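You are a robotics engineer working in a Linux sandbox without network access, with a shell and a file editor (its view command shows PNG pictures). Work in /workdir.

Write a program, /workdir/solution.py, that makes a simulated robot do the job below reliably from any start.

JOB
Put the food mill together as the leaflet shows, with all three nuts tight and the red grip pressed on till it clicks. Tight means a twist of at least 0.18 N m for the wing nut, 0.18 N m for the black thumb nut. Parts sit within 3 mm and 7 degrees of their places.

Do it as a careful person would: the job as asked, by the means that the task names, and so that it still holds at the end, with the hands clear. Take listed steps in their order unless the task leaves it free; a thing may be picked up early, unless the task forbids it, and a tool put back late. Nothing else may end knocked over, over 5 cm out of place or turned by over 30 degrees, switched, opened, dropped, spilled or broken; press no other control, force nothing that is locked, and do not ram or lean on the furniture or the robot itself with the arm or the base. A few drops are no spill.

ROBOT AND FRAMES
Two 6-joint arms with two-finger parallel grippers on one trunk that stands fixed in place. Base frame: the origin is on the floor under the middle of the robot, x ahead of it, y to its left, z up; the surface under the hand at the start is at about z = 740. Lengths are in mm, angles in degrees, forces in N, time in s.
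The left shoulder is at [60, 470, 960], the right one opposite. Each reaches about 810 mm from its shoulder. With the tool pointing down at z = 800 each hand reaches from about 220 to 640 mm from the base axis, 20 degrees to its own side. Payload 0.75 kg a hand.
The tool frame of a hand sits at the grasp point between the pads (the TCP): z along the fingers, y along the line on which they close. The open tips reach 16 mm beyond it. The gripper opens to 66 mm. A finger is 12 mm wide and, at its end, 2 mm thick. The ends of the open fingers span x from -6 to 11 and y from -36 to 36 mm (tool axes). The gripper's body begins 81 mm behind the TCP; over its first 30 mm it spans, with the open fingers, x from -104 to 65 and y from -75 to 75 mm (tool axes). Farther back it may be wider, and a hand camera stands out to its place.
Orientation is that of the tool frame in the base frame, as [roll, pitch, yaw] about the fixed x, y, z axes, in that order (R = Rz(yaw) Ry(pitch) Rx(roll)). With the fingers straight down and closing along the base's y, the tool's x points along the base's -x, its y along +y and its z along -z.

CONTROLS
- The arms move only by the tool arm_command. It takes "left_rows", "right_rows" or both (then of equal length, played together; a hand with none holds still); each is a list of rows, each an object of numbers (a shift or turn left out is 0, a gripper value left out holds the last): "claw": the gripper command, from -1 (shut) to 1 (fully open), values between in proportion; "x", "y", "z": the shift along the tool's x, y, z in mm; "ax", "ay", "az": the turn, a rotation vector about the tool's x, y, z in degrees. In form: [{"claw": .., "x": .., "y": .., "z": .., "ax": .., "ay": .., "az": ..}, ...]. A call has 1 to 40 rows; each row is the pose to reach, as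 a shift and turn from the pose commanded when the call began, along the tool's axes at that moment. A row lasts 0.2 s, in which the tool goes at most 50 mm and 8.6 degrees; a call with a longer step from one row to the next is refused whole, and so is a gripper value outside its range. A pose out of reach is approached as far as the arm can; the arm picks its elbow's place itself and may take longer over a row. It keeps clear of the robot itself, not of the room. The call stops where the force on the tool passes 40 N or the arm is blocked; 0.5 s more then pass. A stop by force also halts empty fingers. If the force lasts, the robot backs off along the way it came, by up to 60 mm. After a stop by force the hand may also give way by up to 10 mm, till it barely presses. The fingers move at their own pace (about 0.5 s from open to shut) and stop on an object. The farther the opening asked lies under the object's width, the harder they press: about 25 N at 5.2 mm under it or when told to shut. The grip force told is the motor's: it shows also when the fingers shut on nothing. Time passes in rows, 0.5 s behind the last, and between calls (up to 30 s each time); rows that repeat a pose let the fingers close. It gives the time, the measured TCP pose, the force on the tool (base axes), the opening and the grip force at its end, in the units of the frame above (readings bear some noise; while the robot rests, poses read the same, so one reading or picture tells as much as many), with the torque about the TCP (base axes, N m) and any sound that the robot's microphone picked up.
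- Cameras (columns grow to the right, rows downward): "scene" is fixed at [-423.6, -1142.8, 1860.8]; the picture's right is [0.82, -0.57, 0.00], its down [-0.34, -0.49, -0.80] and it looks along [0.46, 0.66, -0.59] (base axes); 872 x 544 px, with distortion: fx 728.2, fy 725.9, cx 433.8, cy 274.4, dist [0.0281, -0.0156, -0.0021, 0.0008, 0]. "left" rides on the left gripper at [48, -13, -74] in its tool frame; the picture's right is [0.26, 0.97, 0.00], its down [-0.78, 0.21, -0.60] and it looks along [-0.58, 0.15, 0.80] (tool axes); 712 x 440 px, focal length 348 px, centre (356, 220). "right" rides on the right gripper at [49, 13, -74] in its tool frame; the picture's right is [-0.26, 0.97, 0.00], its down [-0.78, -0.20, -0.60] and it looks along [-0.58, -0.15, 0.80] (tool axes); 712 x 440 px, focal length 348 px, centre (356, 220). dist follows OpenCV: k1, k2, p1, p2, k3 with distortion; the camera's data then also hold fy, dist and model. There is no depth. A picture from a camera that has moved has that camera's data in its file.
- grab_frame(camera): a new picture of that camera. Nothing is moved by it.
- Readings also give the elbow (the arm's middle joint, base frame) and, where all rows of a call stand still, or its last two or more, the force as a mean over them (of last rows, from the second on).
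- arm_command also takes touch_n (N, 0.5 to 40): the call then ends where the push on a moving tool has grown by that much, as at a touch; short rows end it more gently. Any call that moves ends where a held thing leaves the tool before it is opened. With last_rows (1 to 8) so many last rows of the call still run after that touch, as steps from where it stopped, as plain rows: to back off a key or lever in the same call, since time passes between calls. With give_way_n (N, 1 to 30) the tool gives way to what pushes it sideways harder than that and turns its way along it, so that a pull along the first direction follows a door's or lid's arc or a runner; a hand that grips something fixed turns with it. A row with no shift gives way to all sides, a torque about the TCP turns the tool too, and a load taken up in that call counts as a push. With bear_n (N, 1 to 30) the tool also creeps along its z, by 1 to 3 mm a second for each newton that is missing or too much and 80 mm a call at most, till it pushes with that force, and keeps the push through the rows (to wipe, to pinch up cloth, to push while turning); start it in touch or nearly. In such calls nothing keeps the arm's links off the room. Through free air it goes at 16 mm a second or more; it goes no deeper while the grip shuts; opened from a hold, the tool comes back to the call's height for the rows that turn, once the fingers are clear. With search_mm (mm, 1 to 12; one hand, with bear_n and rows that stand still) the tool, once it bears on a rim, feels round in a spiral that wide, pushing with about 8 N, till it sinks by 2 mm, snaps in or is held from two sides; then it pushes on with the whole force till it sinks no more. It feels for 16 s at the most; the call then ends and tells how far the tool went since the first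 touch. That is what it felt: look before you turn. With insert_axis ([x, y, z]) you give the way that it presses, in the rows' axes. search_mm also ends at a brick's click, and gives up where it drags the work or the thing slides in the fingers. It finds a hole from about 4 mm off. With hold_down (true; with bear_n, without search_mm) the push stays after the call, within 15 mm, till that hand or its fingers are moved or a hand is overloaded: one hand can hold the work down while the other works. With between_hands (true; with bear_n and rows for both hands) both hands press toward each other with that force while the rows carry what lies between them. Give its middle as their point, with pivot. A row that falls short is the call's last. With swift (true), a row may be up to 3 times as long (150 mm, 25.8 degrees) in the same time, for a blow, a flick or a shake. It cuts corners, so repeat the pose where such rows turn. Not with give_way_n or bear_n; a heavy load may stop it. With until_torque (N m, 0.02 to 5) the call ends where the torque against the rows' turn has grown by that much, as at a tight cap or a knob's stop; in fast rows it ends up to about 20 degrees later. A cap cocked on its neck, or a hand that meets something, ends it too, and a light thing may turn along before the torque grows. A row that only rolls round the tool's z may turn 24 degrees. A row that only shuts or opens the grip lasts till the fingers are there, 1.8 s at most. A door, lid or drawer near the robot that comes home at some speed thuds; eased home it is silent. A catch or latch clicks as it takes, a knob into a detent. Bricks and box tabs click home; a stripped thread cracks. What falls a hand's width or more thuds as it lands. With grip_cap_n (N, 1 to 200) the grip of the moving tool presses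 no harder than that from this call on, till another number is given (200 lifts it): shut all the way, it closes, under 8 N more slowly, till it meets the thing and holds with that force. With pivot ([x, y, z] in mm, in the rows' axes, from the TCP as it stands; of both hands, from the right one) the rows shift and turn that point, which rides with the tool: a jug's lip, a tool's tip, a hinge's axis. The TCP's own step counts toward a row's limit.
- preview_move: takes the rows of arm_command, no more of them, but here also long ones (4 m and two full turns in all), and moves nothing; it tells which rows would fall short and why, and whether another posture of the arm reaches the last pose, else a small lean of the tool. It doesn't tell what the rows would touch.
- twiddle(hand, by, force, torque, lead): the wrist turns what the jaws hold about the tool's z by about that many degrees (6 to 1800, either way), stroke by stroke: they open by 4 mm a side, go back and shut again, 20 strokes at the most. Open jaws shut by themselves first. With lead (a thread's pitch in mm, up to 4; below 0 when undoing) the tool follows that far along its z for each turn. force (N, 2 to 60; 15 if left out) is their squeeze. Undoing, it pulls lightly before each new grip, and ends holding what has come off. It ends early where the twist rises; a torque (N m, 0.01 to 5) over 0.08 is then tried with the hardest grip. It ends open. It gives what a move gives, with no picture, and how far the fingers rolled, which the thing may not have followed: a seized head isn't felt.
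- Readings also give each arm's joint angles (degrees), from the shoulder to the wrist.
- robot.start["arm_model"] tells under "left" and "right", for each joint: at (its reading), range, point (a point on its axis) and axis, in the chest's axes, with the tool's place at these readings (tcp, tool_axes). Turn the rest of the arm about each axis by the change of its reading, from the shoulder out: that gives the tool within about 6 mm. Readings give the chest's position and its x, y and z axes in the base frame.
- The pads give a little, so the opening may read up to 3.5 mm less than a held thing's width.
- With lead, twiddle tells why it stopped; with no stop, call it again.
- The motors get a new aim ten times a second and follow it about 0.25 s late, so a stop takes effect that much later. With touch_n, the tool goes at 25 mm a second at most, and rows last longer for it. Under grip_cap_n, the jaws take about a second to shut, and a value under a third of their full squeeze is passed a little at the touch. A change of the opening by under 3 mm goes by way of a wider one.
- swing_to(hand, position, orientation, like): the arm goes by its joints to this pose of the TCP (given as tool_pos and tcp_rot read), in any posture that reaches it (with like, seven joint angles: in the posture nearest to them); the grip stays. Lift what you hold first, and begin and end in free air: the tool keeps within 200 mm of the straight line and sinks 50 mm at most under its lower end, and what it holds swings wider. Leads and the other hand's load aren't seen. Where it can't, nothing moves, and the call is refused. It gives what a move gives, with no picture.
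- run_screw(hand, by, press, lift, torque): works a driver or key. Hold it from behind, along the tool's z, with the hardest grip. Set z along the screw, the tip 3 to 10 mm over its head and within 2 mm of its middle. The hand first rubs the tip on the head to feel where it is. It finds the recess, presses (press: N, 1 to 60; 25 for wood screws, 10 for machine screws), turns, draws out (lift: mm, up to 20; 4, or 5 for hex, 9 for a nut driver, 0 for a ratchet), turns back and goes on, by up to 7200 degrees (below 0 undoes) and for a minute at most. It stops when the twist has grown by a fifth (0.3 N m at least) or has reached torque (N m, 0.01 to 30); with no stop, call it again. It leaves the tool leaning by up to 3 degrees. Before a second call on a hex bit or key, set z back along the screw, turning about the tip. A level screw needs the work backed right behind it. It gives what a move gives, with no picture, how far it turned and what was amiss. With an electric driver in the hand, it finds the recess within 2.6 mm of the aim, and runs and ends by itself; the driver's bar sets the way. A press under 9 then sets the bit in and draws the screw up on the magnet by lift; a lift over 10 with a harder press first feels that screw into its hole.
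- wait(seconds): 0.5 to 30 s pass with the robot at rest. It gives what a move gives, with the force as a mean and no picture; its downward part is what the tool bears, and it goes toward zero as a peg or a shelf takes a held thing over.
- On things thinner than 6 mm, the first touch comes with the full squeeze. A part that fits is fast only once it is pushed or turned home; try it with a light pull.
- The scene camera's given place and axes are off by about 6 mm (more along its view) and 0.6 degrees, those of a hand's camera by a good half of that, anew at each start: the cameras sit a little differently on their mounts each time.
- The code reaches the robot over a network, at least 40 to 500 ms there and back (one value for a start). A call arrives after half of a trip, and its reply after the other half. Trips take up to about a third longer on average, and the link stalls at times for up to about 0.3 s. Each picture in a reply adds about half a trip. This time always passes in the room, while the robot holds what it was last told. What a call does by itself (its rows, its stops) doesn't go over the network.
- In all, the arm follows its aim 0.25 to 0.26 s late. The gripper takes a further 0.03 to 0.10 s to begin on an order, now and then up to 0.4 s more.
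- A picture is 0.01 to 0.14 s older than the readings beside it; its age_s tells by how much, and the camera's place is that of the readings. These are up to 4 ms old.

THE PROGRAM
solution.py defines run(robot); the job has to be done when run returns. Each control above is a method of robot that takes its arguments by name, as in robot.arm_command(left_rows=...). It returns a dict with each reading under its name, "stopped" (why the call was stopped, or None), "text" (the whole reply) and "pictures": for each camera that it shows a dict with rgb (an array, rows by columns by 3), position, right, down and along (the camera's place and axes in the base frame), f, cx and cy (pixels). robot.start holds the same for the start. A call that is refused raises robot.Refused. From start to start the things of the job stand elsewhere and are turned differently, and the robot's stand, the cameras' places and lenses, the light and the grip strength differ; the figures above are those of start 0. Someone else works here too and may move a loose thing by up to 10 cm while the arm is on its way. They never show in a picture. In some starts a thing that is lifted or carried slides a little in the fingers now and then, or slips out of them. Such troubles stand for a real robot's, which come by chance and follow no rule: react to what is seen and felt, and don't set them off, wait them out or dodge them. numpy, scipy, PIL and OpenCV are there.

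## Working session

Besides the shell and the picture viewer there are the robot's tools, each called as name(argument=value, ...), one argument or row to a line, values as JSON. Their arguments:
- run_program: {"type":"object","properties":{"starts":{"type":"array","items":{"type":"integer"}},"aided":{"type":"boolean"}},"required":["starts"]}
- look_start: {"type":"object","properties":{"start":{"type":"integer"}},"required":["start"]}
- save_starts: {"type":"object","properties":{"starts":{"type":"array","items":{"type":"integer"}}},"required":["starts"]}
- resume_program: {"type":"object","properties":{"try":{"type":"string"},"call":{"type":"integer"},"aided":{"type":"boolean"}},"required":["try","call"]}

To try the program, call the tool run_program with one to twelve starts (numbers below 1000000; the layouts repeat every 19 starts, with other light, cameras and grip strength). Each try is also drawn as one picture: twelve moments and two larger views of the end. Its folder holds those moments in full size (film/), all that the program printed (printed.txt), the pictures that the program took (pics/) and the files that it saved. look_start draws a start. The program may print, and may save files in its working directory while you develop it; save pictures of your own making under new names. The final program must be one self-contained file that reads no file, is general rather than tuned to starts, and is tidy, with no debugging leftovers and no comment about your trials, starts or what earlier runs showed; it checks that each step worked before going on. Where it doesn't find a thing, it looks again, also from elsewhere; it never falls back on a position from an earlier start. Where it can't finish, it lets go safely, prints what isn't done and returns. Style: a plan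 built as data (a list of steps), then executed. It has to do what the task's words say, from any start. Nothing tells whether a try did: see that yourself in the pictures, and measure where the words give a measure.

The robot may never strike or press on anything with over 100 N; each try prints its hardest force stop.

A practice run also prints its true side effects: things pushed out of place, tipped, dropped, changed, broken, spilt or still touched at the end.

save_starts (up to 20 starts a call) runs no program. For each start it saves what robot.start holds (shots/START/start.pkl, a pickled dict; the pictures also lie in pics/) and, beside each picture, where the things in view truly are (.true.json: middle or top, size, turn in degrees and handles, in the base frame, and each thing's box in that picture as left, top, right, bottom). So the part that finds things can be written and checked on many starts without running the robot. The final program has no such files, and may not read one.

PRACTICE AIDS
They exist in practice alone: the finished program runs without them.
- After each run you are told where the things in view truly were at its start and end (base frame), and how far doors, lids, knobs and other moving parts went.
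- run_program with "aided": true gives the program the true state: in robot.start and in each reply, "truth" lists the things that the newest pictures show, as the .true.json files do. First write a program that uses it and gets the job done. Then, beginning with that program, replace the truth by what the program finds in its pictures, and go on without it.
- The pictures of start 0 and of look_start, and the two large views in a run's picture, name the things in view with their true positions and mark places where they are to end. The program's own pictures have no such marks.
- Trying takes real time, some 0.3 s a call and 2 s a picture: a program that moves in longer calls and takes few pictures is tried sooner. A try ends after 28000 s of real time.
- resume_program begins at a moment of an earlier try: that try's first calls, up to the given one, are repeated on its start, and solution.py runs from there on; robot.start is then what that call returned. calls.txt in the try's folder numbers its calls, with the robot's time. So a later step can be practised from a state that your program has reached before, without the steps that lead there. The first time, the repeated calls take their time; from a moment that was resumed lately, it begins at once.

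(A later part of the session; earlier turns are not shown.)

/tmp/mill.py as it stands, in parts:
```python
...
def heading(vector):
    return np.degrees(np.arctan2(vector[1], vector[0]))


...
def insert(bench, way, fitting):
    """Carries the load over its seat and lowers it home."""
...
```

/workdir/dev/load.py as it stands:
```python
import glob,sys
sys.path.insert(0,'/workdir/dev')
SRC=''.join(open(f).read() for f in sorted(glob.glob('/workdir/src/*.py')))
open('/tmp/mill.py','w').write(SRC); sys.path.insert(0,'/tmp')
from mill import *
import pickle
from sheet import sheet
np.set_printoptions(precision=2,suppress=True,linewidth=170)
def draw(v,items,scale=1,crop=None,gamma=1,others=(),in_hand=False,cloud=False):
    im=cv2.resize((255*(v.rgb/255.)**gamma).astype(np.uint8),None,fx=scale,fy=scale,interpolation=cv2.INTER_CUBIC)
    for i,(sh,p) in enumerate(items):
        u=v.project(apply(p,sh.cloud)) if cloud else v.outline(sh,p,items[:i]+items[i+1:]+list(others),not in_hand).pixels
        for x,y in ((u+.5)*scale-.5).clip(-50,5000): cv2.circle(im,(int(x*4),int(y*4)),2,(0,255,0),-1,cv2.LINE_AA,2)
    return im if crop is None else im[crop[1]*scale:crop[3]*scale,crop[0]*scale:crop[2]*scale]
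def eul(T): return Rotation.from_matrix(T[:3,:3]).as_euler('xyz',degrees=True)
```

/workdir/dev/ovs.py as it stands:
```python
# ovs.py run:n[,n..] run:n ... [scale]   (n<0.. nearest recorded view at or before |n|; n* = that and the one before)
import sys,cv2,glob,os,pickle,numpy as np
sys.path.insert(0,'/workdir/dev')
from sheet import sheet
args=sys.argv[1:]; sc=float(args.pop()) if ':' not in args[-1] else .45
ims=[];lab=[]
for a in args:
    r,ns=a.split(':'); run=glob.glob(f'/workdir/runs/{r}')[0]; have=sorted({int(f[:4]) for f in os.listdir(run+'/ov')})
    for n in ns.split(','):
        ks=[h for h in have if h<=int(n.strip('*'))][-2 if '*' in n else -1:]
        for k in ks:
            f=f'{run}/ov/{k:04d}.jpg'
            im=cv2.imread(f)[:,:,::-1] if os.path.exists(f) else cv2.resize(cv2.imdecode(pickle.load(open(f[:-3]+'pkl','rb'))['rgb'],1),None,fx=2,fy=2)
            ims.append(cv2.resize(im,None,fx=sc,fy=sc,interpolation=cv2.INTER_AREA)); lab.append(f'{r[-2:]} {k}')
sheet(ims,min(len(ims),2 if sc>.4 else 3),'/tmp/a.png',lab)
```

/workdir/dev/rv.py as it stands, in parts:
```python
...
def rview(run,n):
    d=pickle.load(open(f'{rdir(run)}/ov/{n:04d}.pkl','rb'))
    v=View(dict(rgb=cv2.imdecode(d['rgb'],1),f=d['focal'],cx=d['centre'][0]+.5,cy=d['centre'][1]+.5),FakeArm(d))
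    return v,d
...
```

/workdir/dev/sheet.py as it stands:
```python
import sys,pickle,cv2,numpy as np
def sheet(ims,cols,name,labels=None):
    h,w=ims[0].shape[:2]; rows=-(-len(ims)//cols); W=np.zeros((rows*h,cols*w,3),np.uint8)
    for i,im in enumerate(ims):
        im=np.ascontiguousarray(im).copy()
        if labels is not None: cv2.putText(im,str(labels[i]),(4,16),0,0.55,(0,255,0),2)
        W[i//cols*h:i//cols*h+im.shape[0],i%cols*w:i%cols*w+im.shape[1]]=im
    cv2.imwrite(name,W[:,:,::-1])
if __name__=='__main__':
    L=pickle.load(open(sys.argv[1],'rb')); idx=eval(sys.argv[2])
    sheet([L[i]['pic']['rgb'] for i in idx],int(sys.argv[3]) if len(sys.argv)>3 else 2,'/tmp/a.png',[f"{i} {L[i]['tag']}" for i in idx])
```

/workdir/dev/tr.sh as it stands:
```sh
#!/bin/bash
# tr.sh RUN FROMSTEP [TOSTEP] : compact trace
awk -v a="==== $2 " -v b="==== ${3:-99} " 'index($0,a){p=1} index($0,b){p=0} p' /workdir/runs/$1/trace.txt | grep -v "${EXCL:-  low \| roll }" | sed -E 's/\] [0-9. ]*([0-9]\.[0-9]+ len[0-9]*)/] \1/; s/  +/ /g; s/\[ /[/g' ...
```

```bash
cd /workdir; cat src/a_geometry.py; cat dev/ed.py dev/build.py; ls runs | tail -14
```

```text
"""Puts the food mill together.

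The parts are found by fitting their outlines to the pictures of the two hand cameras. The same
fits calibrate the arms, whose readings are some degrees off. PLAN, at the end, lists the steps.
"""
from collections import namedtuple
from dataclasses import dataclass
from functools import cache, cached_property
from itertools import product

import cv2
import numpy as np
from scipy.ndimage import gaussian_filter
from scipy.optimize import least_squares
from scipy.spatial import ConvexHull
from scipy.spatial.distance import cdist
from scipy.spatial.transform import Rotation

TABLE_Z = 740.0
SIDES = {"left": 1, "right": -1}
X, Y, Z = np.eye(3)


class Trouble(Exception):
    """A step, or one attempt at it, did not work."""


class Slipped(Trouble):
    """What a hand held has left it."""


# ---------------------------------------------------------------- poses (4 x 4 matrices; mm)

def unit(v):
    return v / np.maximum(np.linalg.norm(v, axis=-1, keepdims=True), 1e-12)


def rotation(vector):
    return cv2.Rodrigues(np.asarray(vector, float))[0]


def rotation_vector(matrix):
    return Rotation.from_matrix(matrix[:3, :3]).as_rotvec()


def frame(place=(0, 0, 0), axes=None):
    pose = np.eye(4)
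    pose[:3, 3] = place
    if axes is not None:
        pose[:3, :3] = axes
    return pose


def shift(x=0.0, y=0.0, z=0.0):
    return frame((x, y, z))


def turn(axis, degrees):
    return frame(axes=rotation(axis * np.radians(degrees)))


def inverse(pose):
    return frame(-pose[:3, :3].T @ pose[:3, 3], pose[:3, :3].T)


def apply(pose, points):
    return np.asarray(points, float) @ pose[:3, :3].T + pose[:3, 3]


def carried(poses, points):
    """The points, placed by each of a stack of poses."""
    return points @ poses[..., :3, :3].swapaxes(-1, -2) + poses[..., None, :3, 3]


def nudged(pose, step):
    """The pose shifted by step[:3] and turned about its own origin by step[3:] (outer axes)."""
    return frame(pose[:3, 3] + step[:3], rotation(step[3:]) @ pose[:3, :3])


def difference(pose, start):
    return np.r_[pose[:3, 3] - start[:3, 3], rotation_vector(pose[:3, :3] @ start[:3, :3].T)]


def lever(arm):
    """Carries a small shift and turn over to a point that lies `arm` farther on."""
    matrix = np.eye(6)
    matrix[:3, 3:] = np.cross(arm, np.eye(3))
    return matrix


def spread(mm, degrees):
    return np.r_[np.broadcast_to(mm, 3), np.radians(np.broadcast_to(degrees, 3))]


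def angle_between(a, b):
    return np.degrees(np.arccos(np.clip(unit(a) @ unit(b), -1, 1)))


def tilt(pose):
    return angle_between(pose[:3, 2], Z)


def heading(vector):
    return np.degrees(np.arctan2(vector[1], vector[0]))


def wrapped(degrees, period=360):
    return (degrees + period / 2) % period - period / 2


def levelled(pose):
    """The pose stood upright by the shortest turn."""
    axis = unit(np.cross(pose[:3, 2], Z) + 1e-9 * X)
    return nudged(pose, np.r_[0, 0, 0, axis * np.radians(tilt(pose))])


@cache
def spins(step):
    return np.array([turn(Z, yaw) for yaw in range(0, 360, step)])


DOWN = turn(Y, 180)


def pointing(yaw, pitch=0.0):
    """Tool axes: fingers down, then leaning by pitch towards yaw, with the camera behind them."""
    return turn(Z, yaw) @ turn(Y, -pitch) @ DOWN


# ---------------------------------------------------------------- the arms' kinematics

ELBOW_OFFSET, UPPER_ARM, FOREARM, HAND = 59.55, 300.0, 300.0, 199.8
JOINT_RANGE = np.radians([[-170, -100, 35, -168, 13, -172], [170, 67, 170, 168, 122, 172]])
EASY_RANGE = np.radians([[-150, -85, 52, -130, 30, -150], [150, 55, 150, 130, 110, 150]])


def shoulder(side):
    return np.array([60.0, 470.0 * side, 960.0])


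def forward(side, q):
    """The tool's pose, and a point on and the axis of each joint."""
    links = ((0, 0, 0), (0, 0, 0), (ELBOW_OFFSET, 0, UPPER_ARM), (0, 0, 0), (0, 0, FOREARM), (0, 0, 0))
    place, axes, points, directions = shoulder(side), np.eye(3), [], []
    for link, axis, angle in zip(links, (-side * Z, Y, Y, -side * Z, Y, -side * Z), q):
        place = place + axes @ link
        points.append(place)
        directions.append(axes @ axis)
        axes = axes @ rotation(axis * angle)
    return frame(place + HAND * axes[:, 2], axes), np.array(points), np.array(directions)


def backward(side, tool):
    """Joint angles (elbow up) for a pose of the tool, or for a stack of poses; the nearest if out of reach."""
    x, y, z = np.moveaxis(tool[..., :3, 3] - HAND * tool[..., :3, 2] - shoulder(side), -1, 0)
    upper, crook = np.hypot(ELBOW_OFFSET, UPPER_ARM), np.arctan2(ELBOW_OFFSET, UPPER_ARM)
    bend = np.arccos(np.clip((x * x + y * y + z * z - upper ** 2 - FOREARM ** 2) / (2 * upper * FOREARM), -1, 1))
    swing = np.arctan2(y, x)
    slope = np.arctan2(np.hypot(x, y), z) - np.arctan2(FOREARM * np.sin(bend), upper + FOREARM * np.cos(bend)) + bend
    x, y, z = np.moveaxis(tool[..., :3, :3], (-2, -1), (0, 1))
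    out, across = x * np.cos(swing) + y * np.sin(swing), y * np.cos(swing) - x * np.sin(swing)
    under, along = out * np.cos(slope) - z * np.sin(slope), out * np.sin(slope) + z * np.cos(slope)
    return np.stack([-side * swing, slope - bend - crook, bend + crook, -side * np.arctan2(across[2], under[2]),
                     np.arccos(np.clip(along[2], -1, 1)), -side * np.arctan2(along[1], -along[0])], -1)


def jacobian(place, points, directions):
    return np.vstack([np.cross(directions, place - points).T, directions.T])


def weight_torques(tool, points, directions):
    """Roughly what the arm's own weight asks of each joint (N m)."""
    masses = ((2, 0.8, (points[1] + points[2]) / 2), (3, 0.8, (points[2] + points[4]) / 2),
              (6, 1.0, points[4] + 80 * tool[:3, 2]))
    return sum((np.arange(6) < upto) * -9.81e-3 * kg * jacobian(at, points, directions)[2] for upto, kg, at in masses)



def sub(f,a,b,n=1):
    f='/workdir/src/'+f+'.py' if '/' not in f else f
    s=open(f).read(); assert s.count(a)>=1,(f,a); assert n!=1 or s.count(a)==1,(f,a,s.count(a)); open(f,'w').write(s.replace(a,b))
def fn(f,name,new,indent=''):
    import re
    f='/workdir/src/'+f+'.py'
    s=open(f).read()
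    m=re.search(r'^%sdef %s\(.*?(?=^\n+%s\S|^\n+\S|\Z)'%(indent,name,indent),s,re.S|re.M); assert m,name
    open(f,'w').write(s[:m.start()]+new.strip('\n')+'\n'+s[m.end():] if new else s[:m.start()]+s[m.end():].lstrip('\n'))
# build.py [final] | [last=N] [resume=RUN:STEP] [attempts=N]
import glob,sys,pickle
A=dict((a.split('=')+[''])[:2] for a in sys.argv[1:])
s=''.join(open(f).read() for f in sorted(glob.glob('/workdir/src/*.py')))
if 'final' not in A:
    t=open('/workdir/dev/trace.py').read()
    if 'last' in A: t=t.replace('LAST = 99','LAST = '+A['last'])
    if 'attempts' in A: t+='ATTEMPTS = '+A['attempts']+'\n'
    if 'resume' in A:
        r,k=A['resume'].split(':'); t=t.replace('RESUME = None',f'RESUME = ({r!r}, {k})')
        print('call',pickle.load(open(f'/workdir/runs/{r}/state{k}.pkl','rb'))['n'])
    s+=t
compile(s,'solution.py','exec'); open('/workdir/solution.py','w').write(s)
029_start46
030_start0
031_start57
031_start58
031_start59
031_start61
031_start62
031_start63
031_start64
031_start68
031_start69
031_start71
031_start74
031_start75
```

```bash
cd /workdir; dev/tr.sh 031_start61 9 | head -70
```

```text
[432 879s] ==== 9 set the crank on the square (cpu 74)
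[436 888s] locate crank [642.8 -322.1 741.1] t0 [-0.4 -0.5 -0.6 0.1 0.3 0.4] 0.62 len1544 | true-off [3.7 3.7 1.2] tilt 0 z [740.0, 764.0]
[436 888s] take crank right cost 1.3 hold 7 tilt 21->21 open 36/36 to [396.1 44.3 866.1] t0
[444 901s] settle [0.8 -0.4 0.9]
[447 904s] grip o19.2 [0.3 0.1 0.4 -0.7 -0.1 0.7] 0.82 len807
[451 912s] grip o19.2 [-0.1 -0.1 0.2 0.5 0.8 -0. ] 0.65 len793
[451 912s] track True [0.3 1. -0.5 0.4 0.1 -0.1] 0.77 len1511
[451 912s] on mill paddle [0. 0. 0. 0. 0. 0.] 0.03 len49
[452 913s] force right [11.9, 18.8, 0.4]
[454 915s] grip o19.2 [-0.3 -0. 0.1 -0.1 0.5 0.1] 0.58 len793
[454 915s] track False [0. 0. 0. 0. -0. 0.] 0.41 len3068
[454 915s] SEEK hopper
[462 934s] mill True [0.5 0. -1.5 -0.2 -0.3 -0.1] 0.82 len3879
[462 934s] TROUBLE Trouble('the mill was not where it had been') <insert:1896 <put_on:2050 <carry_out:2183
[467 945s] grip o19.2 [0.3 0.1 -0.3 0. -1.2 -0.2] 0.75 len794
[468 947s] let go crank [391.6 -379.4 741.1] t0
[475 958s] locate crank [392.4 -378.2 740.3] t0 [0.7 1.3 -0.8 0.4 -0.2 -0.2] 0.64 len1689 | true-off [4. -2.2 0.5] tilt 0 z [740.0, 764.0]
[475 958s] take crank right cost 1.5 hold 7 tilt 21->21 open 36/36 to [396.5 44.9 864.1] t0
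[483 972s] force right [-14.5, -4.0, 18.2]
[485 973s] settle [0.6 1.2 1.6]
[488 976s] grip o19.4 [0.5 0. -2. 1. 1.2 -0.6] 0.70 len801
[491 983s] grip o19.4 [0.1 0. 0.2 -0.3 -0.3 -0.3] 0.58 len806
[491 983s] track True [-0.6 -0.1 1.7 0.2 0.3 0.1] 0.76 len1548
[491 983s] on mill paddle [0. 0. 0. -0. 0. 0.] 0.05 len49
[494 986s] grip o19.4 [-0.1 -0.1 0.1 0.2 0.1 0. ] 0.52 len809
[494 986s] track True [0.1 0.2 0. 0.1 0. 0. ] 0.76 len3169
[494 986s] on mill paddle [0. 0. 0. 0. 0. 0.] 0.13 len126
[495 989s] settle [-0.1 0.7 0.7]
[505 1005s] lower -> 0.1 F [-1.9 -3.3 5.7]
[505 1005s] let go crank [396.1 44.3 865.8] t0
[514 1024s] mill True [0.4 0.5 -1.7 -0. -0.1 0. ] 0.71 len4294
[514 1024s] on mill paddle [0. 0.8 0. 0. -0. 1.3] 0.43 len803
[514 1024s] inspect crank [-0.9 -0.4 -2.5 -2.8 2.1 90.3] 0.59 len1367 | true-off [3.7 3.8 -4.2] tilt 3 z [860.0, 889.0]
[514 1024s] ==== 10 screw on the thumb nut (cpu 85)
[520 1038s] locate thumb nut [578.3 -275.5 746.4] t22 [-1.1 -7. -1. -11.4 -0.3 -2.5] 0.29 len545 | true-off [0.2 2.9 0.2] tilt 27 z [740.0, 767.0]
[520 1038s] take thumb nut right cost 1.2 hold 7.5 tilt 12->21 open 42/42 to [397.9 45.6 883.1] t0
[529 1050s] settle [1. -0.2 1.3]
[532 1054s] grip o24.8 [-4.1 -0.2 0.8 -1.1 13.2 0.6] 0.52 len263
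[535 1060s] grip o24.8 [0.1 -0.1 -0.3 -0.1 0.5 0.1] 0.70 len269
[535 1060s] track True [-0.4 -0.4 1.7 -0.1 0.1 -0.1] 0.71 len1590
[535 1060s] on mill crank [-0.3 0.1 0. 0. 0. 0.2] 0.53 len411
[538 1063s] grip o24.8 [-0. 0. 0. 0. 0.1 -0. ] 0.71 len267
[538 1063s] track True [-0.3 -0.5 0.5 0.1 0.1 -0. ] 0.57 len3230
[538 1063s] on mill crank [-0.3 0.1 0. -0. 0. -0. ] 0.44 len1026
[540 1066s] settle [-0.1 0.7 -0.6]
[542 1068s] lower -> 1.7 F [-0.9 -1.4 8.2]
[542 1068s] let go thumb nut [398.5 46.4 886.1] t1
[551 1087s] mill True [0.7 1.2 -1.9 0.3 -0.4 -0.8] 0.64 len3482
[551 1087s] on mill crank [1. -0.1 0. 0. 0. -1.8] 0.44 len974
[551 1087s] inspect thumb nut [0.3 -1.6 3.4 -1.1 0.1 -117.9] 0.67 len473 | true-off [0.4 2.6 0.8] tilt 0 z [884.0, 901.0]
[555 1100s] settle [-0.6 -0.4 -0.7]
[558 1104s] track True [0.1 1.2 -0.3 -0.1 -0.2 1. ] 0.66 len1966
[558 1104s] on mill thumb nut [0. 0.6 0. 0. 0. -0.2] 0.40 len349
[565 1113s] settle [0.7 -0.2 0.5]
[669 1327s] mill True [0. -0.2 0.2 -0.2 0.2 0.3] 0.65 len3903
[669 1327s] on mill crank [0. 0. 0. 0. 0. -0.] 0.24 len890
[669 1327s] inspect thumb nut [-0.1 -0.4 5.8 2.4 -1. -118. ] 0.54 len450 | true-off [-0.4 2.1 1.8] tilt 0 z [878.0, 895.0]
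[669 1327s] TROUBLE Trouble('the thumb nut is not down on its seat') <tighten:2138 <screw_on:2146 <carry_out:2183
[674 1336s] mill True [0.6 0.5 0.8 0.2 -0.1 -0.5] 0.53 len3984
[674 1336s] on mill crank [0. 0. 0. -0. -0. -0.] 0.15 len833
[674 1336s] inspect thumb nut [-2.3 -1. 13.8 -2.1 2. -119.2] 0.43 len412 | true-off [0.3 3.9 2.6] tilt 0 z [878.0, 895.0]
[674 1336s] TROUBLE Trouble('no hand can hold the crank back') <plan_post:1750 <tighten:2114 <screw_on:2146 <carry_out:2183
[678 1344s] mill True [-0.5 -0.4 -0.8 0. 0. 0.1] 0.51 len4796
[678 1344s] on mill crank [0. 0. 0. 0. 0. -0.] 0.17 len607
[678 1344s] inspect thumb nut False 0.24 0.22 len207 
[683 1354s] mill True [0.2 0.6 0.1 -0.3 -0.1 0.2] 0.57 len3625
[683 1354s] on mill crank [0. 0. 0. -0. -0. 0.] 0.16 len658
[683 1354s] inspect thumb nut False 0.00 0.18 len0 
[683 1354s] SEARCH thumb nut
[690 1364s] found [('grip', ([519.0, -326.0], 1)), ('thumb nut', None)]
```

```bash
cd /workdir; dev/tr.sh 031_start74 7 | head -90
```

```text
[226 418s] ==== 7 screw on the first wing nut (cpu 59)
[232 435s] locate first wing nut [509.9 -86.3 751.1] t119 [-0.5 -0.9 0.4 1.4 0.7 -1.7] 0.51 len830 | true-off [7.4 -1. 3. ] tilt 122 z [736.0, 757.0]
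[232 435s] take first wing nut right cost 14.5 hold 10 tilt 21->19 open 47/47 to [503.6 -181.2 759.2] t121
[235 450s] settle [-0.6 -0.9 -0.5]
[238 454s] grip o30.7 [-0.8 0.1 0.4 0.4 0.4 -0.9] 0.67 len492
[241 457s] grip o30.7 [-0.1 0. 0.2 -0. -0.2 0.2] 0.74 len509
[242 460s] let go first wing nut [503.6 -181.2 759.7] t121
[249 471s] locate first wing nut [505.9 -180. 760.4] t120 [2.2 1. 0.8 0.8 1.3 0.7] 0.54 len833 | true-off [5.6 3.1 3.3] tilt 122 z [745.0, 766.0]
[249 471s] take first wing nut right cost 5.0 hold 10 tilt 29->91 open 47/47 to [352.6 -47.8 866.7] t0
[252 477s] settle [0. 0.1 0.3]
[255 481s] grip o30.9 [-1.6 -0.1 1.2 0.3 0.2 0.1] 0.66 len552
[260 493s] grip o30.9 [0.1 0.1 0.1 0. -0.5 0.1] 0.66 len553
[260 493s] track True [0.8 -3.1 -1.9 0. -0. -0.1] 0.47 len1865
[263 496s] grip o30.9 [-0. 0. -0. -0. -0.3 0.1] 0.58 len536
[263 496s] track True [0.1 0.1 -0.1 0. -0.1 0. ] 0.65 len4101
[264 499s] settle [0.3 -0.1 -0.6]
[266 501s] lower -> -0.2 F [-6.6 -5.3 7.3]
[266 501s] let go first wing nut [352.7 -50.9 864.4] t1
[275 518s] mill True [-0.7 1.7 0.9 -0.1 -0. 0. ] 0.83 len4105
[275 518s] on mill paddle [-0.3 0.2 0. -0. 0. -1.3] 0.58 len985
[275 518s] inspect first wing nut [0.2 0.1 -0.1 0.2 -0.2 -179.8] 0.61 len650 | true-off [6.7 0.2 -0. ] tilt 0 z [866.0, 883.0]
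[277 523s] track True [0.4 -0.8 0.6 0. -0.3 -0.1] 0.76 len2114
[277 523s] on mill first wing nut [0. 0.1 0. -0. -0. 0.2] 0.59 len491
[278 526s] settle [-0.3 0.2 0.1]
[313 658s] TROUBLE Trouble('the right arm stopped: out of reach') <command:777 <play:784 <set_fingers:857 <tighten:2131 <screw_on:2146 <carry_out:2183
[320 669s] mill True [-2. 2. 0.3 -0.2 0.4 -2.7] 0.77 len4292
[320 669s] on mill paddle [0.6 0.2 -0. -0. -0. -0.2] 0.53 len855
[320 669s] inspect first wing nut [0.1 0.3 -6.4 0.7 0.6 -34.6] 0.64 len656 | true-off [8.1 1.1 0.9] tilt 0 z [860.0, 877.0]
[323 677s] track True [-0.3 -0.2 -0.3 0.1 -0.2 -0.1] 0.79 len2357
[323 677s] on mill first wing nut [-0.2 0. 0. 0. -0. 0.1] 0.53 len392
[324 680s] settle [0.3 0.2 0.3]
[330 688s] TROUBLE Trouble('the right arm stopped: out of reach') <command:777 <play:784 <set_fingers:857 <tighten:2131 <screw_on:2146 <carry_out:2183
[337 698s] mill True [-0.3 0.5 0.5 -0.1 0.2 -0.7] 0.80 len3971
[337 698s] on mill paddle [0.1 0.2 -0. 0. 0. 0.3] 0.64 len877
[337 698s] inspect first wing nut [-0.1 0.3 -6.1 0.8 0.6 -35.5] 0.59 len650 | true-off [7.9 0.5 1.4] tilt 0 z [860.0, 877.0]
[340 705s] track True [-0.1 0.6 0.1 0.2 -0.3 -0.1] 0.78 len2340
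[340 705s] on mill first wing nut [0. -0. -0. -0. 0. -0.2] 0.50 len387
[341 708s] settle [-0.2 0.4 0.6]
[353 725s] mill True [-0. -1.7 -0.1 -0.4 0.3 -0.2] 0.78 len3970
[353 725s] on mill paddle [-0.1 -0. 0. 0. 0. 0.2] 0.63 len859
[353 725s] inspect first wing nut [0.1 0.1 -6.2 0.5 0.1 -36.6] 0.61 len649 | true-off [7.4 -0.1 1.9] tilt 0 z [860.0, 877.0]
[353 725s] ==== 8 screw on the second wing nut (cpu 83)
[357 734s] locate second wing nut [564.8 -120.2 750.7] t1 [1.5 -0.2 1.2 0.2 -0.5 -0.3] 0.68 len851 | true-off [7.7 -0.3 2.1] tilt 0 z [749.0, 766.0]
[357 734s] take second wing nut right cost 3.2 hold 4.5 tilt 43->42 open 30/30 to [368.7 163.4 866.2] t0
[361 742s] settle [-0.9 0.5 0.9]
[364 746s] grip o12.9 [-0.5 0.2 0.3 0.3 0.3 0. ] 0.58 len413
[367 752s] grip o12.9 [0.1 0. -0.1 -0. 0. -0. ] 0.65 len423
[367 752s] track True [1.3 1.5 -0.8 0.3 -0.2 0.3] 0.84 len858
[368 754s] force right [8.8, 20.7, -0.4]
[370 755s] grip o12.9 [-0.1 0. -0. -0. -0.1 -0.1] 0.64 len421
[370 755s] track True [-1.6 -1. 1.8 0.1 0.1 -0.2] 0.70 len2285
[371 758s] force right [10.1, 23.2, -2.1]
[372 759s] force right [9.2, 21.6, -3.2]
[373 760s] force right [8.8, 21.9, -2.2]
[374 760s] force right [8.1, 20.9, -2.4]
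[377 763s] force right [8.3, 21.5, -2.3]
[377 763s] settle [0.8 -0.6 -1.9]
[382 772s] force right [9.6, 22.8, -2.8]
[383 774s] lower -> 0.6 F [-2.6 -7.8 5. ]
[383 774s] let go second wing nut [366.9 162.5 868.5] t0
[394 794s] mill True [-0.3 3.4 -0.5 0.3 0.1 -0. ] 0.66 len3332
[394 794s] on mill paddle [0.2 0.7 0. 0. -0. 0.3] 0.58 len842
[394 794s] inspect second wing nut [0. -0.5 0. -1.2 0.2 61. ] 0.57 len611 | true-off [6.9 1.4 2.4] tilt 0 z [866.0, 883.0]
[397 802s] track True [1.1 0.4 -0.3 -0.4 -0.2 -0.1] 0.75 len1325
[397 802s] on mill second wing nut [-0.2 0.2 0. -0. -0. -1. ] 0.54 len453
[399 806s] settle [-0.2 0.7 -0.6]
[438 936s] mill True [-1. 1.7 -1. 0.2 0.2 -0.3] 0.66 len3322
[438 936s] on mill paddle [-0.3 -0.1 0. 0. -0. 0.3] 0.58 len750
[438 936s] inspect second wing nut [0.1 -0.4 -6.2 1.1 -0.9 -164. ] 0.52 len614 | true-off [6.8 1.7 0.6] tilt 0 z [860.0, 877.0]
[438 936s] ==== 9 set the crank on the square (cpu 89)
[444 951s] locate crank [401.5 -146.6 749.3] t0 [2.6 0.2 0.6 -0.4 -1.6 -0.3] 0.66 len1736 | true-off [9.9 1.2 0.4] tilt 0 z [749.0, 773.0]
[444 951s] take crank right cost 1.3 hold 7 tilt 21->21 open 36/36 to [355.1 63.4 864.3] t0
[449 960s] settle [0.1 0.8 -0.3]
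[452 964s] grip o19.0 [0.1 0.3 -0.6 -0.2 0.4 0.3] 0.80 len797
[455 969s] grip o19.0 [-0.5 -0.1 0.8 0.1 -0.5 -0.3] 0.71 len784
[455 969s] track True [0.4 -1.9 0.5 -0.2 -0.1 0.2] 0.70 len1610
[455 969s] on mill paddle [-0.6 0.1 0. -0. 0. -1.1] 0.70 len83
[458 972s] grip o19.0 [-0.1 -0.1 0.2 0.2 -0.2 -0. ] 0.64 len784
[458 972s] track True [0.2 -0. 0. -0. -0. -0. ] 0.70 len3347
[458 972s] on mill paddle [-0.2 -0.1 0. -0. 0. -0.2] 0.76 len179
[463 978s] settle [0.2 -0.5 -1.3]
[473 995s] lower -> -0.4 F [-0.5 -0.8 5.6]
[473 995s] let go crank [356.6 61.8 864.4] t0
[483 1015s] mill True [-0.5 2. -0. -0. -0.2 0.3] 0.45 len4544
[483 1015s] on mill paddle [0.9 -0.5 0. -0. 0. 2. ] 0.44 len716
[483 1015s] inspect crank [-0.5 -0.4 -0.9 -1.6 2.6 90.1] 0.43 len1522 | true-off [8.8 4.7 -1.4] tilt 3 z [860.0, 889.0]
[483 1015s] ==== 10 screw on the thumb nut (cpu 95)
[489 1031s] locate thumb nut [442.4 -113.4 749.7] t1 [1.8 0.5 0.6 -0.4 -1.7 2.1] 0.67 len594 | true-off [7.4 -0.4 1.1] tilt 0 z [749.0, 766.0]
[489 1031s] take thumb nut right cost 0.9 hold 7.5 tilt 21->21 open 42/42 to [355.2 63.5 883.9] t0
[493 1038s] settle [0.2 -0. -0.8]
```

```bash
cd /workdir; dev/tr.sh 031_start74 10 | tail -22; grep -n "roll" runs/031_start74/trace.txt | sed -n '8,32p' | cut -c1-140
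```

```text
[528 1099s] settle [-1. -0. -0.7]
[531 1104s] track True [0.5 1.4 0.5 -0.1 -0.8 -0.2] 0.55 len2006
[531 1104s] on mill thumb nut [0.4 0.2 0. 0. -0. -3.8] 0.27 len314
[538 1112s] settle [0. -0.3 1.2]
[671 1360s] mill True [-0.4 0.9 -0.8 0.1 0.5 0.1] 0.52 len4522
[671 1360s] on mill crank [0. 0. 0. 0. -0. -0.] 0.15 len655
[671 1360s] inspect thumb nut [-2.3 -1.7 4.2 -0.1 -3.2 170.1] 0.38 len409 | true-off [6.6 2.6 1.1] tilt 0 z [878.0, 895.0]
[671 1360s] TROUBLE Trouble('the thumb nut is not down on its seat') <tighten:2138 <screw_on:2146 <carry_out:2183
[676 1370s] mill True [0.1 0.1 0.6 0.2 -0.1 -0.1] 0.44 len4876
[676 1370s] on mill crank [0. 0. 0. -0. -0. 0.] 0.12 len793
[676 1370s] inspect thumb nut False 0.23 0.25 len313 
[680 1378s] mill True [0.3 0.1 -0.5 -0.1 0.1 -0.2] 0.48 len4787
[680 1378s] on mill crank [0. 0. 0. -0. 0. 0.] 0.14 len788
[680 1378s] inspect thumb nut False 0.27 0.16 len171 
[680 1378s] SEARCH thumb nut
[684 1384s] found [('grip', ([483.0, -393.0], 1)), ('thumb nut', None)]
[711 1430s] mill True [0.7 -0.9 -0.8 -0.1 -0.1 0.2] 0.45 len6546
[711 1430s] found [('grip', ([483.0, -393.0], 1)), ('thumb nut', None)]
[739 1480s] mill True [0.1 0.3 0. 0.2 -0.1 -0. ] 0.45 len7216
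[739 1480s] found [('grip', ([482.0, -393.0], 0)), ('thumb nut', None)]
[739 1480s] TROUBLE Trouble('the thumb nut is not to be seen') <search:1353 <w:2257 <locate:1359 <w:2257 <choose_way:2016 <put_on:2048
[739 1480s] ==== 12 take the hands away (cpu 119)
141:[ 295  602s]   roll 180 True z 140.1 o 11.9 T 0.07 F [ 0.  -2.7 -0.1]
142:[ 297  612s]   roll 180 True z 140.0 o 11.9 T 0.08 F [-1.9 -3.3  0.7]
143:[ 299  622s]   roll 180 True z 139.7 o 11.9 T 0.06 F [-0.4 -0.1 -0.1]
144:[ 301  632s]   roll 180 True z 139.5 o 11.9 T 0.07 F [-0.6 -0.9  0.4]
145:[ 303  642s]   roll 180 False z 139.3 o 11.9 T -0.13 F [4.6 7.9 3.2]
146:[ 304  643s]   roll 5 True z 139.3 o 11.9 T 0.09 F [4.2 6.8 2.5]
147:[ 306  649s]   roll 5 True z 139.1 o 11.9 T 0.16 F [-0.9 -1.5  0.8]
148:[ 307  650s]   roll 5 True z 139.1 o 11.9 T 0.18 F [-1.  -2.6 -0.3]
149:[ 308  652s]   roll 5 True z 139.1 o 11.9 T 0.25 F [0.1 0.3 0.1]
150:[ 309  653s]   roll 5 True z 139.1 o 11.9 T 0.33 F [ 0.1 -1.4 -0.2]
151:[ 310  654s]   roll 5 True z 139.1 o 11.9 T 0.33 F [-0.8 -1.6  0.3]
152:[ 311  656s]   roll 5 True z 139.1 o 12.0 T 0.27 F [-4.9 -5.9  0.3]
153:[ 312  657s]   roll 5 True z 139.3 o 12.0 T 0.38 F [-6.3 -6.5  0.5]
161:[ 327  684s]   roll 177 False z 140.0 o 12.0 T -0.06 F [0.5 2.1 1.3]
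162:[ 328  685s]   roll 5 True z 139.9 o 12.1 T 0.25 F [5.3 7.  2.9]
163:[ 329  686s]   roll 5 True z 139.9 o 12.5 T 0.41 F [4.2 7.  2.3]
171:[ 344  712s]   roll 174 False z 140.6 o 12.2 T -0.08 F [0.5 1.1 2.4]
172:[ 345  713s]   roll 5 True z 140.7 o 12.3 T 0.27 F [5.  7.  1.8]
173:[ 346  715s]   roll 5 True z 140.7 o 12.8 T 0.40 F [ 0.  -0.4  0.9]
208:[ 402  812s]   roll 190 True z 139.9 o 12.7 T 0.07 F [ 3.9 -4.7 -0.1]
209:[ 404  821s]   roll 180 True z 139.9 o 12.7 T 0.00 F [0.2 0.1 0. ]
210:[ 406  831s]   roll 180 True z 140.2 o 12.7 T 0.00 F [ 1.1 -0.2 -0.4]
211:[ 408  840s]   roll 180 True z 140.6 o 12.1 T -0.03 F [ 4.7 -3.   0.8]
212:[ 410  850s]   roll 180 True z 140.7 o 12.1 T 0.07 F [-1.6  1.3  0.4]
213:[ 412  860s]   roll 180 True z 141.0 o 12.1 T 0.02 F [0.1 1.1 0.1]
```

```bash
cd /workdir; python dev/ovs.py '031_start61:669*,674*,678*' 0.45
```

```text
(no output)
```

View /tmp/a.png

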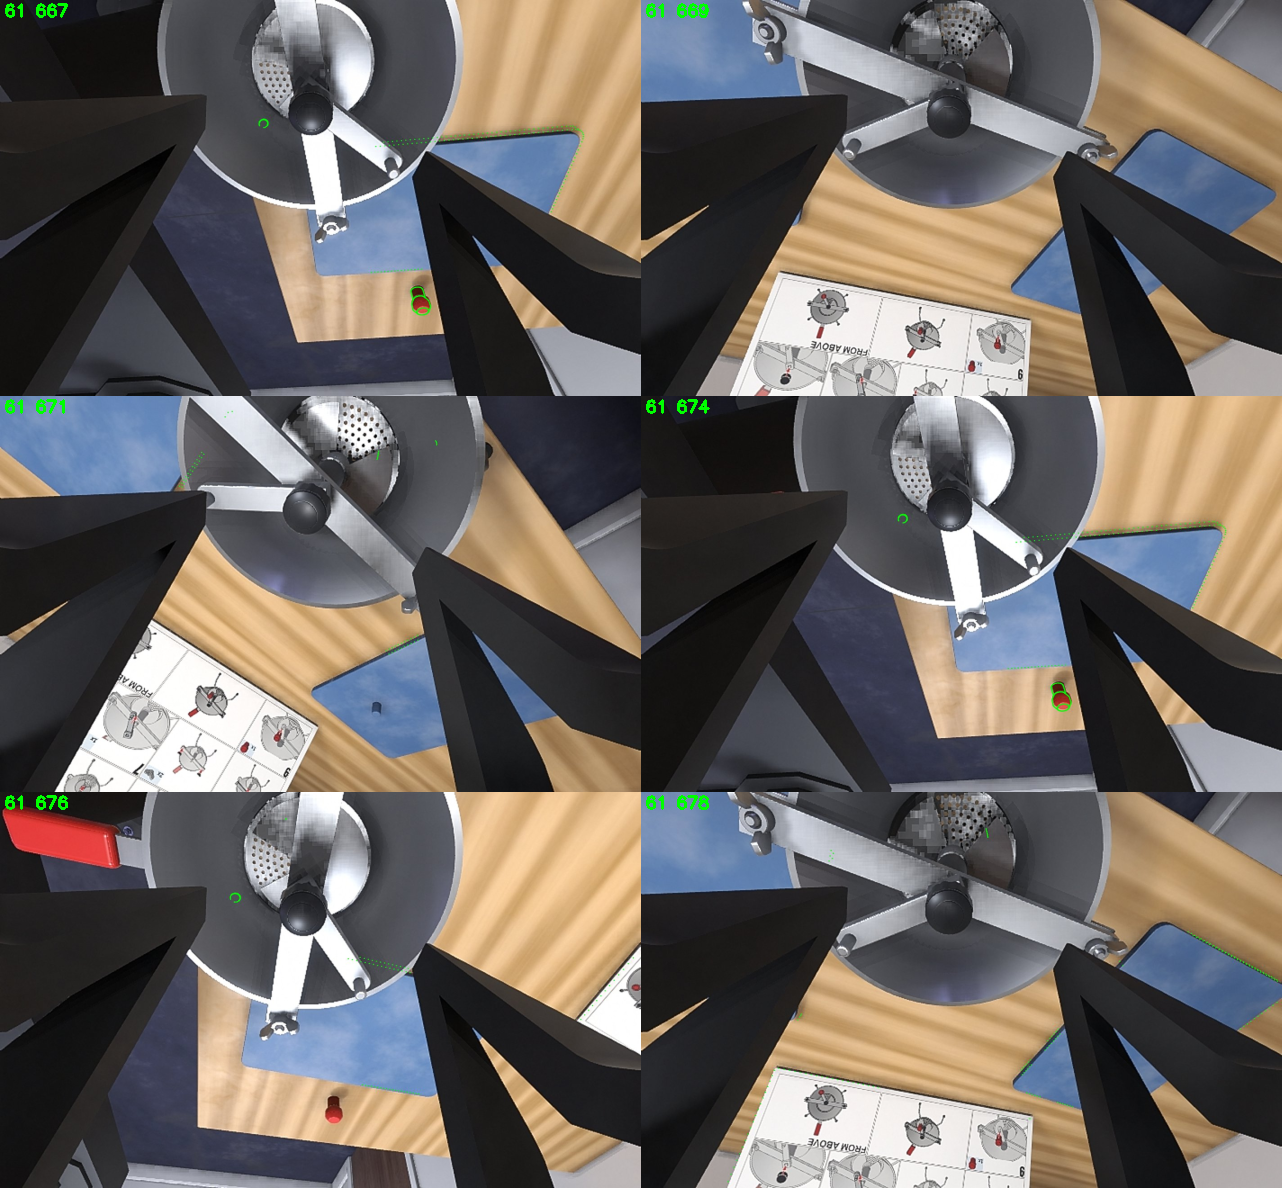

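```bash
cd /workdir; export OMP_NUM_THREADS=1; python - <<'E'
import pickle,glob,numpy as np
for r in (61,64,74,63,59):
    out=[]
    for f in sorted(glob.glob(f'runs/031_start{r}/ov/*.pkl'))[30::6]:
        d=pickle.load(open(f,'rb')); P=d['things']['hopper']
        if P is not None: out.append(f"{f[-8:-4]}:{abs(P[:3,:3].T@P[:3,:3]-np.eye(3)).max():.0e}")
    print(r,' '.join(out))
E
```

```text
61 0090:3e-14 0105:3e-11 0139:1e-10 0157:5e-10 0185:2e-09 0218:2e-08 0252:6e-08 0268:1e-07 0287:2e-07 0351:4e-06 0384:2e-05 0436:1e-04 0462:2e-04 0491:5e-04 0522:4e-03 0558:3e-02 0678:2e-01 0694:6e-01 0706:6e-01 0722:9e-01 0735:9e-01
64 0091:3e-15 0106:3e-12 0133:1e-11 0150:4e-11 0171:2e-10 0202:1e-09 0249:6e-09 0267:2e-08 0326:4e-07 0361:1e-06 0410:1e-05 0437:5e-05 0455:2e-04 0545:3e-03 0558:3e-03 0585:2e-02 0599:5e-02 0611:5e-02 0627:1e-01 0639:1e-01 0655:2e-01 0670:5e-01 0683:5e-01 0698:5e-01 0711:5e-01
74 0083:4e-12 0111:1e-11 0128:3e-11 0154:2e-10 0187:2e-09 0224:7e-09 0241:1e-08 0263:3e-08 0323:5e-07 0355:8e-06 0392:3e-05 0444:2e-04 0483:1e-03 0502:4e-03 0669:6e-02 0682:4e-01 0694:4e-01 0707:4e-01 0724:6e-01 0737:6e-01
63 0078:2e-14 0101:1e-13 0113:2e-13 0139:8e-13 0156:3e-12 0187:1e-11 0219:1e-10 0261:1e-10 0312:8e-10 0347:3e-09 0399:1e-08 0425:1e-07 0449:4e-07 0525:3e-06 0570:1e-05 0611:5e-05 0646:2e-04
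59 0078:1e-12 0103:4e-12 0120:2e-11 0147:6e-11 0179:5e-10 0224:2e-09 0241:4e-09 0274:3e-08 0330:3e-07 0354:3e-07 0384:2e-06 0434:8e-06 0462:6e-05 0491:3e-04 0568:2e-03 0596:2e-02 0613:3e-02 0626:3e-02 0641:6e-02 0654:6e-02 0670:1e-01 0687:2e-01 0699:2e-01 0715:2e-01 0727:2e-01
```

```bash
cd /workdir; ls runs/031_start74; sed -n '303,316p' runs/031_start74/calls.txt | cut -c1-420; python - <<'E'
import sys; sys.path.insert(0,'dev')
from rv import *
for n in (277,323,340):
    v,d=rview('031_start74',n); print(n,np.degrees(d['joints']),d['tool'][:3,3])
E
```

```text
calls.txt
film
film.png
ov
pics
printed.txt
solution.py
state0.pkl
state1.pkl
state10.pkl
state12.pkl
state2.pkl
state3.pkl
state4.pkl
state5.pkl
state6.pkl
state7.pkl
state8.pkl
state9.pkl
trace.txt
303 642.0 s arm_command
304 643.3 s arm_command
305 647.8 s arm_command
306 649.0 s arm_command
307 650.3 s arm_command
308 651.6 s arm_command
309 652.9 s arm_command
310 654.2 s arm_command
311 655.5 s arm_command
312 656.7 s arm_command
313 658.2 s arm_command
314 659.7 s arm_command
315 661.6 s arm_command
316 662.5 s swing_to
277 [  55.33   34.7    66.54   -0.92   80.93 -124.92] [352.68 -48.65 914.43]
323 [ 55.97  34.62  66.56  -0.75  81.57 -86.58] [346.18 -46.92 915.05]
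340 [ 56.19  34.27  67.12  -1.09  81.03 -84.4 ] [345.34 -46.81 915.38]
```

```bash
cd /workdir; EXCL="XXX" dev/tr.sh 031_start63 11 | head -60
```

```text
[517 1128s] ==== 11 press the grip on (cpu 95)
[523 1144s] locate grip [602.4 -82.3 741. ] t0 [-1.2 -1.5 1. -1. 1.1 0.7] 0.61 len880 | true-off [-3.7 4.6 1.1] tilt 0 z [740.0, 778.0]
[523 1144s] take grip right cost 1.5 hold 27 tilt 28->28 open 43/43 to [321.7 0.7 874.1] t0
[527 1150s] settle [-0. 0.5 1.1]
[530 1153s] grip o26.6 [-1.1 0.2 -0.3 -0.1 -0.4 -0. ] 0.68 len573
[533 1158s] grip o26.6 [0.2 -0. -0.3 -0.1 -0.4 0.1] 0.63 len570
[533 1158s] track True [1.2 -0.6 -0.2 0.1 -0.3 -0.1] 0.74 len1285
[533 1158s] on mill crank [0.2 0.3 0. -0. -0. 0.2] 0.59 len381
[536 1162s] grip o26.6 [0. 0. -0. 0. 0.1 -0. ] 0.62 len576
[536 1162s] track True [0.1 0.1 0. 0.1 -0. 0. ] 0.74 len3032
[536 1162s] on mill crank [0.1 0.1 0. 0. 0. -0.1] 0.56 len858
[543 1169s] settle [0.4 -0.8 -0.2]
[544 1171s] low [-1.7 2.2 2.1 0.3 -0.2 0.3] z 146.6 F [-0.1 1.1 6.6]
[545 1172s] low [-2. 2.2 1.5 0.3 0. 0.3] z 137.0 F [0.2 1.5 5.8]
[546 1174s] low [-1.3 3.6 3.8 0.6 -0.1 0.4] z 134.8 F [-1.9 0.9 6.9]
[546 1174s] lower -> 1.3 F [-1.9 0.9 6.9]
[555 1181s] TROUBLE Trouble('the grip did not click') <press:1880 <insert:1908 <put_on:2050 <carry_out:2183
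[560 1190s] grip o26.3 [0.4 -0. -0.2 -0. 3.2 -0. ] 0.64 len589
[561 1193s] let go grip [475.9 -124.8 741.1] t0
[570 1206s] locate grip [475.5 -125.2 740.7] t0 [-0.5 -0.5 -0.4 -0.4 0. 0.6] 0.61 len755 | true-off [-3.6 5. 0.8] tilt 0 z [740.0, 778.0]
[570 1206s] take grip right cost 0.4 hold 27 tilt 0->0 open 43/43 to [322.6 0.1 873.5] t0
[574 1212s] settle [-0.1 0.5 -0.4]
[577 1215s] grip o26.2 [-0.7 0.2 0.1 -0.3 0.9 0. ] 0.75 len479
[580 1222s] grip o26.2 [0.1 -0. -0.1 0.2 -0.3 -0. ] 0.66 len482
[580 1222s] track True [0.2 -0. -0.9 -0.2 -0. -0.2] 0.71 len2142
[580 1222s] on mill crank [0. 0. 0. -0. 0. 0.] 0.12 len274
[583 1224s] grip o26.2 [-0. -0. -0. 0.1 0.1 0. ] 0.60 len489
[583 1224s] track True [0.1 0. -0.1 -0. -0. -0. ] 0.70 len4553
[583 1224s] on mill crank [0. 0. 0. -0. 0. -0.] 0.13 len498
[586 1228s] settle [-0.4 -0.7 -0.9]
[587 1230s] low [-0.3 1.2 2.7 0.2 -0.1 0.1] z 146.3 F [3.9 9.6 11.5]
[588 1232s] low [-0.6 3.4 11.4 1. -0.5 0.2] z 146.0 F [1.2 6.3 17.2]
[589 1234s] low [-0.3 1.5 4.2 0.6 -0.2 0.2] z 146.2 F [-1.4 -2.5 6.8]
[590 1236s] low [0.1 -0.1 4.3 0.2 -0.1 -0.1] z 146.3 F [-7.9 -13.4 2.3]
[591 1238s] low [1.5 1. 4.4 0.5 -0.5 0.2] z 146.5 F [9.3 16.5 2.6]
[592 1239s] low [-1.3 1.5 4.3 0.4 -0.1 0.1] z 146.3 F [-8.3 -13.4 2.3]
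[593 1241s] low [1.5 1.7 4.3 0.6 -0.3 -0. ] z 146.4 F [0.6 1.1 7.2]
[594 1243s] low [1.7 1.5 4.4 0.6 -0.4 0.2] z 146.5 F [7.7 14.5 0.9]
[595 1245s] low [-1.3 0.9 4.5 0.4 -0.1 0.3] z 146.5 F [-7.7 -14.1 0.9]
[596 1247s] low [2.8 0.8 4.4 0.4 -0.4 0.1] z 146.5 F [8.6 16.4 3.8]
[597 1249s] low [-1.7 2.1 4.1 0.5 -0.3 0.2] z 146.2 F [-1.2 -1.2 8. ]
[598 1251s] low [0. 0.3 4.2 0.4 -0.1 0.2] z 146.2 F [-7.3 -14.3 1.9]
[599 1253s] low [1.9 1.3 4.4 0.4 -0.6 -0.1] z 146.4 F [7.8 17.2 3.1]
[600 1255s] low [-1.6 0.7 4.4 0.4 -0.3 0.2] z 146.4 F [-8. -14.2 2. ]
[600 1255s] lower -> 13.7 F [-8. -14.2 2. ]
[601 1257s] TROUBLE Trouble('the grip caught 14 mm short of its seat') <insert:1906 <put_on:2050 <carry_out:2183
[605 1262s] grip o26.2 [0.1 0.1 -0.2 0.1 0. -0. ] 0.53 len490
[606 1264s] let go grip [500.2 -126.6 740.9] t0
[614 1278s] locate grip [499.9 -126.4 740.8] t0 [-0.4 0.4 -0.2 0.5 -0.3 -152.4] 0.61 len756 | true-off [-3.3 5.6 0.9] tilt 0 z [740.0, 778.0]
[614 1278s] take grip right cost 0.3 hold 27 tilt 7->7 open 43/43 to [322.6 0.8 872.6] t0
[617 1285s] settle [0.5 -1. 0.2]
[620 1288s] grip o26.6 [-0.7 0.3 -0.7 -0.1 -1.2 -0. ] 0.70 len495
[623 1293s] grip o26.6 [-0.5 -0. 0.4 -0.1 1.2 0.1] 0.52 len526
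[623 1293s] track True [-0.4 0.3 -0.1 0.4 -0.1 0.4] 0.68 len1954
[623 1293s] on mill crank [0. 0. 0. 0. -0. 0.] 0.10 len632
[626 1296s] grip o26.6 [0. 0.1 -0.1 -0. -0.1 0. ] 0.69 len491
[626 1296s] track True [0. 0.3 0.4 0. 0. 0.1] 0.60 len4291
[626 1296s] on mill crank [0. 0. 0. -0. -0. -0.] 0.08 len1124
[627 1298s] settle [-0.3 -0.1 -0. ]
[628 1299s] low [-0.4 1.1 3. 0.2 -0. -0. ] z 146.7 F [-1.2 0.4 6.4]
```

```bash
cd /workdir; python - <<'E'
import sys; sys.path.insert(0,'dev')
from rv import *
for n in (533,536,560,580,583,626):
    v,d=rview('031_start63',n); print(n,[(t['name'],t['centre'],t['yaw'],t['tilt'],t['foot_top_z']) for t in d['truth'] if 'crank' in t['name'] or 'paddle' in t['name'] or 'hopper' in t['name']], round(heading(d['things']['crank'][:3,0]),1))
E
tail -25 runs/031_start63/printed.txt | cut -c1-250; for r in 59 62 64 75; do echo $r; EXCL="XXX" dev/tr.sh 031_start$r 11 | grep -i "low\|heard\|take\|let go" | head -9; done
```

```text
533 [('food mill hopper', [348.0, 23.0, 806.0], 94.0, 0, [740.0, 872.0]), ('mill paddle', [388.0, 24.0, 838.0], 20.0, 0, [787.0, 889.0]), ('mill crank', [358.0, 10.0, 876.0], -155.0, 0, [864.0, 888.0]), ('red crank grip', [325.0, -2.0, 941.0], -128.0, 1, [922.0, 961.0])] -154.9
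536 [('food mill hopper', [348.0, 23.0, 806.0], 94.0, 0, [740.0, 872.0]), ('mill paddle', [388.0, 24.0, 838.0], 20.0, 0, [787.0, 889.0]), ('mill crank', [358.0, 10.0, 876.0], -155.0, 0, [864.0, 888.0]), ('red crank grip', [326.0, -4.0, 914.0], -128.0, 1, [895.0, 933.0])] -154.8
560 [('food mill hopper', [348.0, 23.0, 806.0], 94.0, 0, [740.0, 872.0]), ('mill paddle', [387.0, 25.0, 838.0], 16.0, 0, [787.0, 889.0]), ('mill crank', [356.0, 13.0, 876.0], -159.0, 0, [864.0, 888.0]), ('red crank grip', [479.0, -131.0, 778.0], -97.0, 5, [758.0, 799.0])] -154.9
580 [('food mill hopper', [348.0, 23.0, 806.0], 94.0, 0, [740.0, 872.0]), ('mill paddle', [387.0, 25.0, 838.0], 16.0, 0, [787.0, 889.0]), ('mill crank', [356.0, 13.0, 876.0], -159.0, 0, [864.0, 888.0]), ('red crank grip', [324.0, -4.0, 943.0], 2.0, 1, [923.0, 962.0])] -154.9
583 [('food mill hopper', [348.0, 23.0, 806.0], 94.0, 0, [740.0, 872.0]), ('mill paddle', [387.0, 25.0, 838.0], 16.0, 0, [787.0, 889.0]), ('mill crank', [356.0, 13.0, 876.0], -159.0, 0, [864.0, 888.0]), ('red crank grip', [326.0, -3.0, 914.0], 2.0, 0, [895.0, 933.0])] -155.1
626 [('food mill hopper', [348.0, 23.0, 806.0], 94.0, 0, [740.0, 872.0]), ('mill paddle', [388.0, 26.0, 838.0], 12.0, 1, [786.0, 890.0]), ('mill crank', [356.0, 16.0, 876.0], -163.0, 1, [863.0, 888.0]), ('red crank grip', [326.0, -5.0, 914.0], 5.0, 0, [895.0, 933.0])] -154.6
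press the grip on: the grip did not click
press the grip on: the grip caught 14 mm short of its seat
press the grip on: the grip caught 14 mm short of its seat
NOT DONE: press the grip on
59
[566 1210s] take grip right cost 0.5 hold 27 tilt 14->14 open 43/43 to [391. 7.5 873.4] t0
[581 1232s] low [3. -0.2 2.8 0.2 -0.5 -0.1] z 146.7 F [-3.8 -6. 3.1]
[582 1234s] low [1.2 0.1 0.3 0.1 -0.2 -0.2] z 135.3 F [2. 2. 4.]
[583 1235s] low [2.1 0.4 3.3 0.1 -0.3 -0.1] z 133.8 F [1.6 2. 5.7]
[583 1235s] lower -> 0.8 F [1.6 2. 5.7]
[584 1236s] heard: snap
[584 1236s] let go grip [394.6 7. 873. ] t1
[738 1528s] ==== 12 take the hands away (cpu 133)
62
[540 1227s] take grip right cost 3.7 hold 27 tilt 12->77 open 43/43 to [405.7 -24.5 873.3] t0
[555 1251s] low [0. 0.2 0.2 0.2 0.1 -0.1] z 143.2 F [-6. -3.9 4. ]
[556 1252s] low [-0.1 0. -0.2 0.2 0.1 -0. ] z 133.8 F [-5.8 -3.1 3.1]
[557 1253s] low [1.7 -0.5 1.9 0.3 0.1 -0.4] z 131.4 F [-6.7 -3.7 3.1]
[557 1253s] lower -> -0.6 F [-6.7 -3.7 3.1]
[559 1255s] heard: snap
[559 1255s] let go grip [408.1 -27.9 870. ] t1
[567 1271s] ==== 12 take the hands away (cpu 93)
64
[555 1168s] take grip right cost 0.7 hold 27 tilt 21->21 open 43/43 to [445.4 4. 872.7] t1
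[571 1190s] low [3.6 -0.6 2. 0.2 -0.4 -0.4] z 145.8 F [1.7 1.7 5.3]
[572 1192s] low [1.2 -0. 0.6 0.1 0.1 -0.1] z 135.3 F [2. 2.4 4.7]
[573 1193s] heard: snap
[573 1193s] low [2.7 -0.7 1.3 0. -0.4 -0.1] z 131.5 F [7. 6.7 7.4]
[573 1193s] lower -> -1.3 F [7. 6.7 7.4]
[573 1193s] let go grip [447.8 3.4 871.5] t0
[717 1442s] ==== 12 take the hands away (cpu 121)
75
[576 1250s] take grip left cost 0.4 hold 27 tilt 14->14 open 43/43 to [402.5 3.8 873.6] t0
[591 1272s] low [0.5 0.3 -1. 0.1 -0.2 0. ] z 144.1 F [-3. 5.5 1.3]
[592 1274s] low [0.8 -0.4 0.1 0.1 -0. 0.1] z 136.2 F [0.5 -0.5 2.8]
[593 1275s] heard: snap
[593 1275s] low [1.4 -1.4 1.1 -0.2 -0.3 -0.2] z 132.7 F [4.3 -6.4 3.8]
[593 1275s] lower -> -1.4 F [4.3 -6.4 3.8]
[593 1275s] let go grip [403.6 1.9 872.7] t0
[600 1287s] ==== 12 take the hands away (cpu 102)
```

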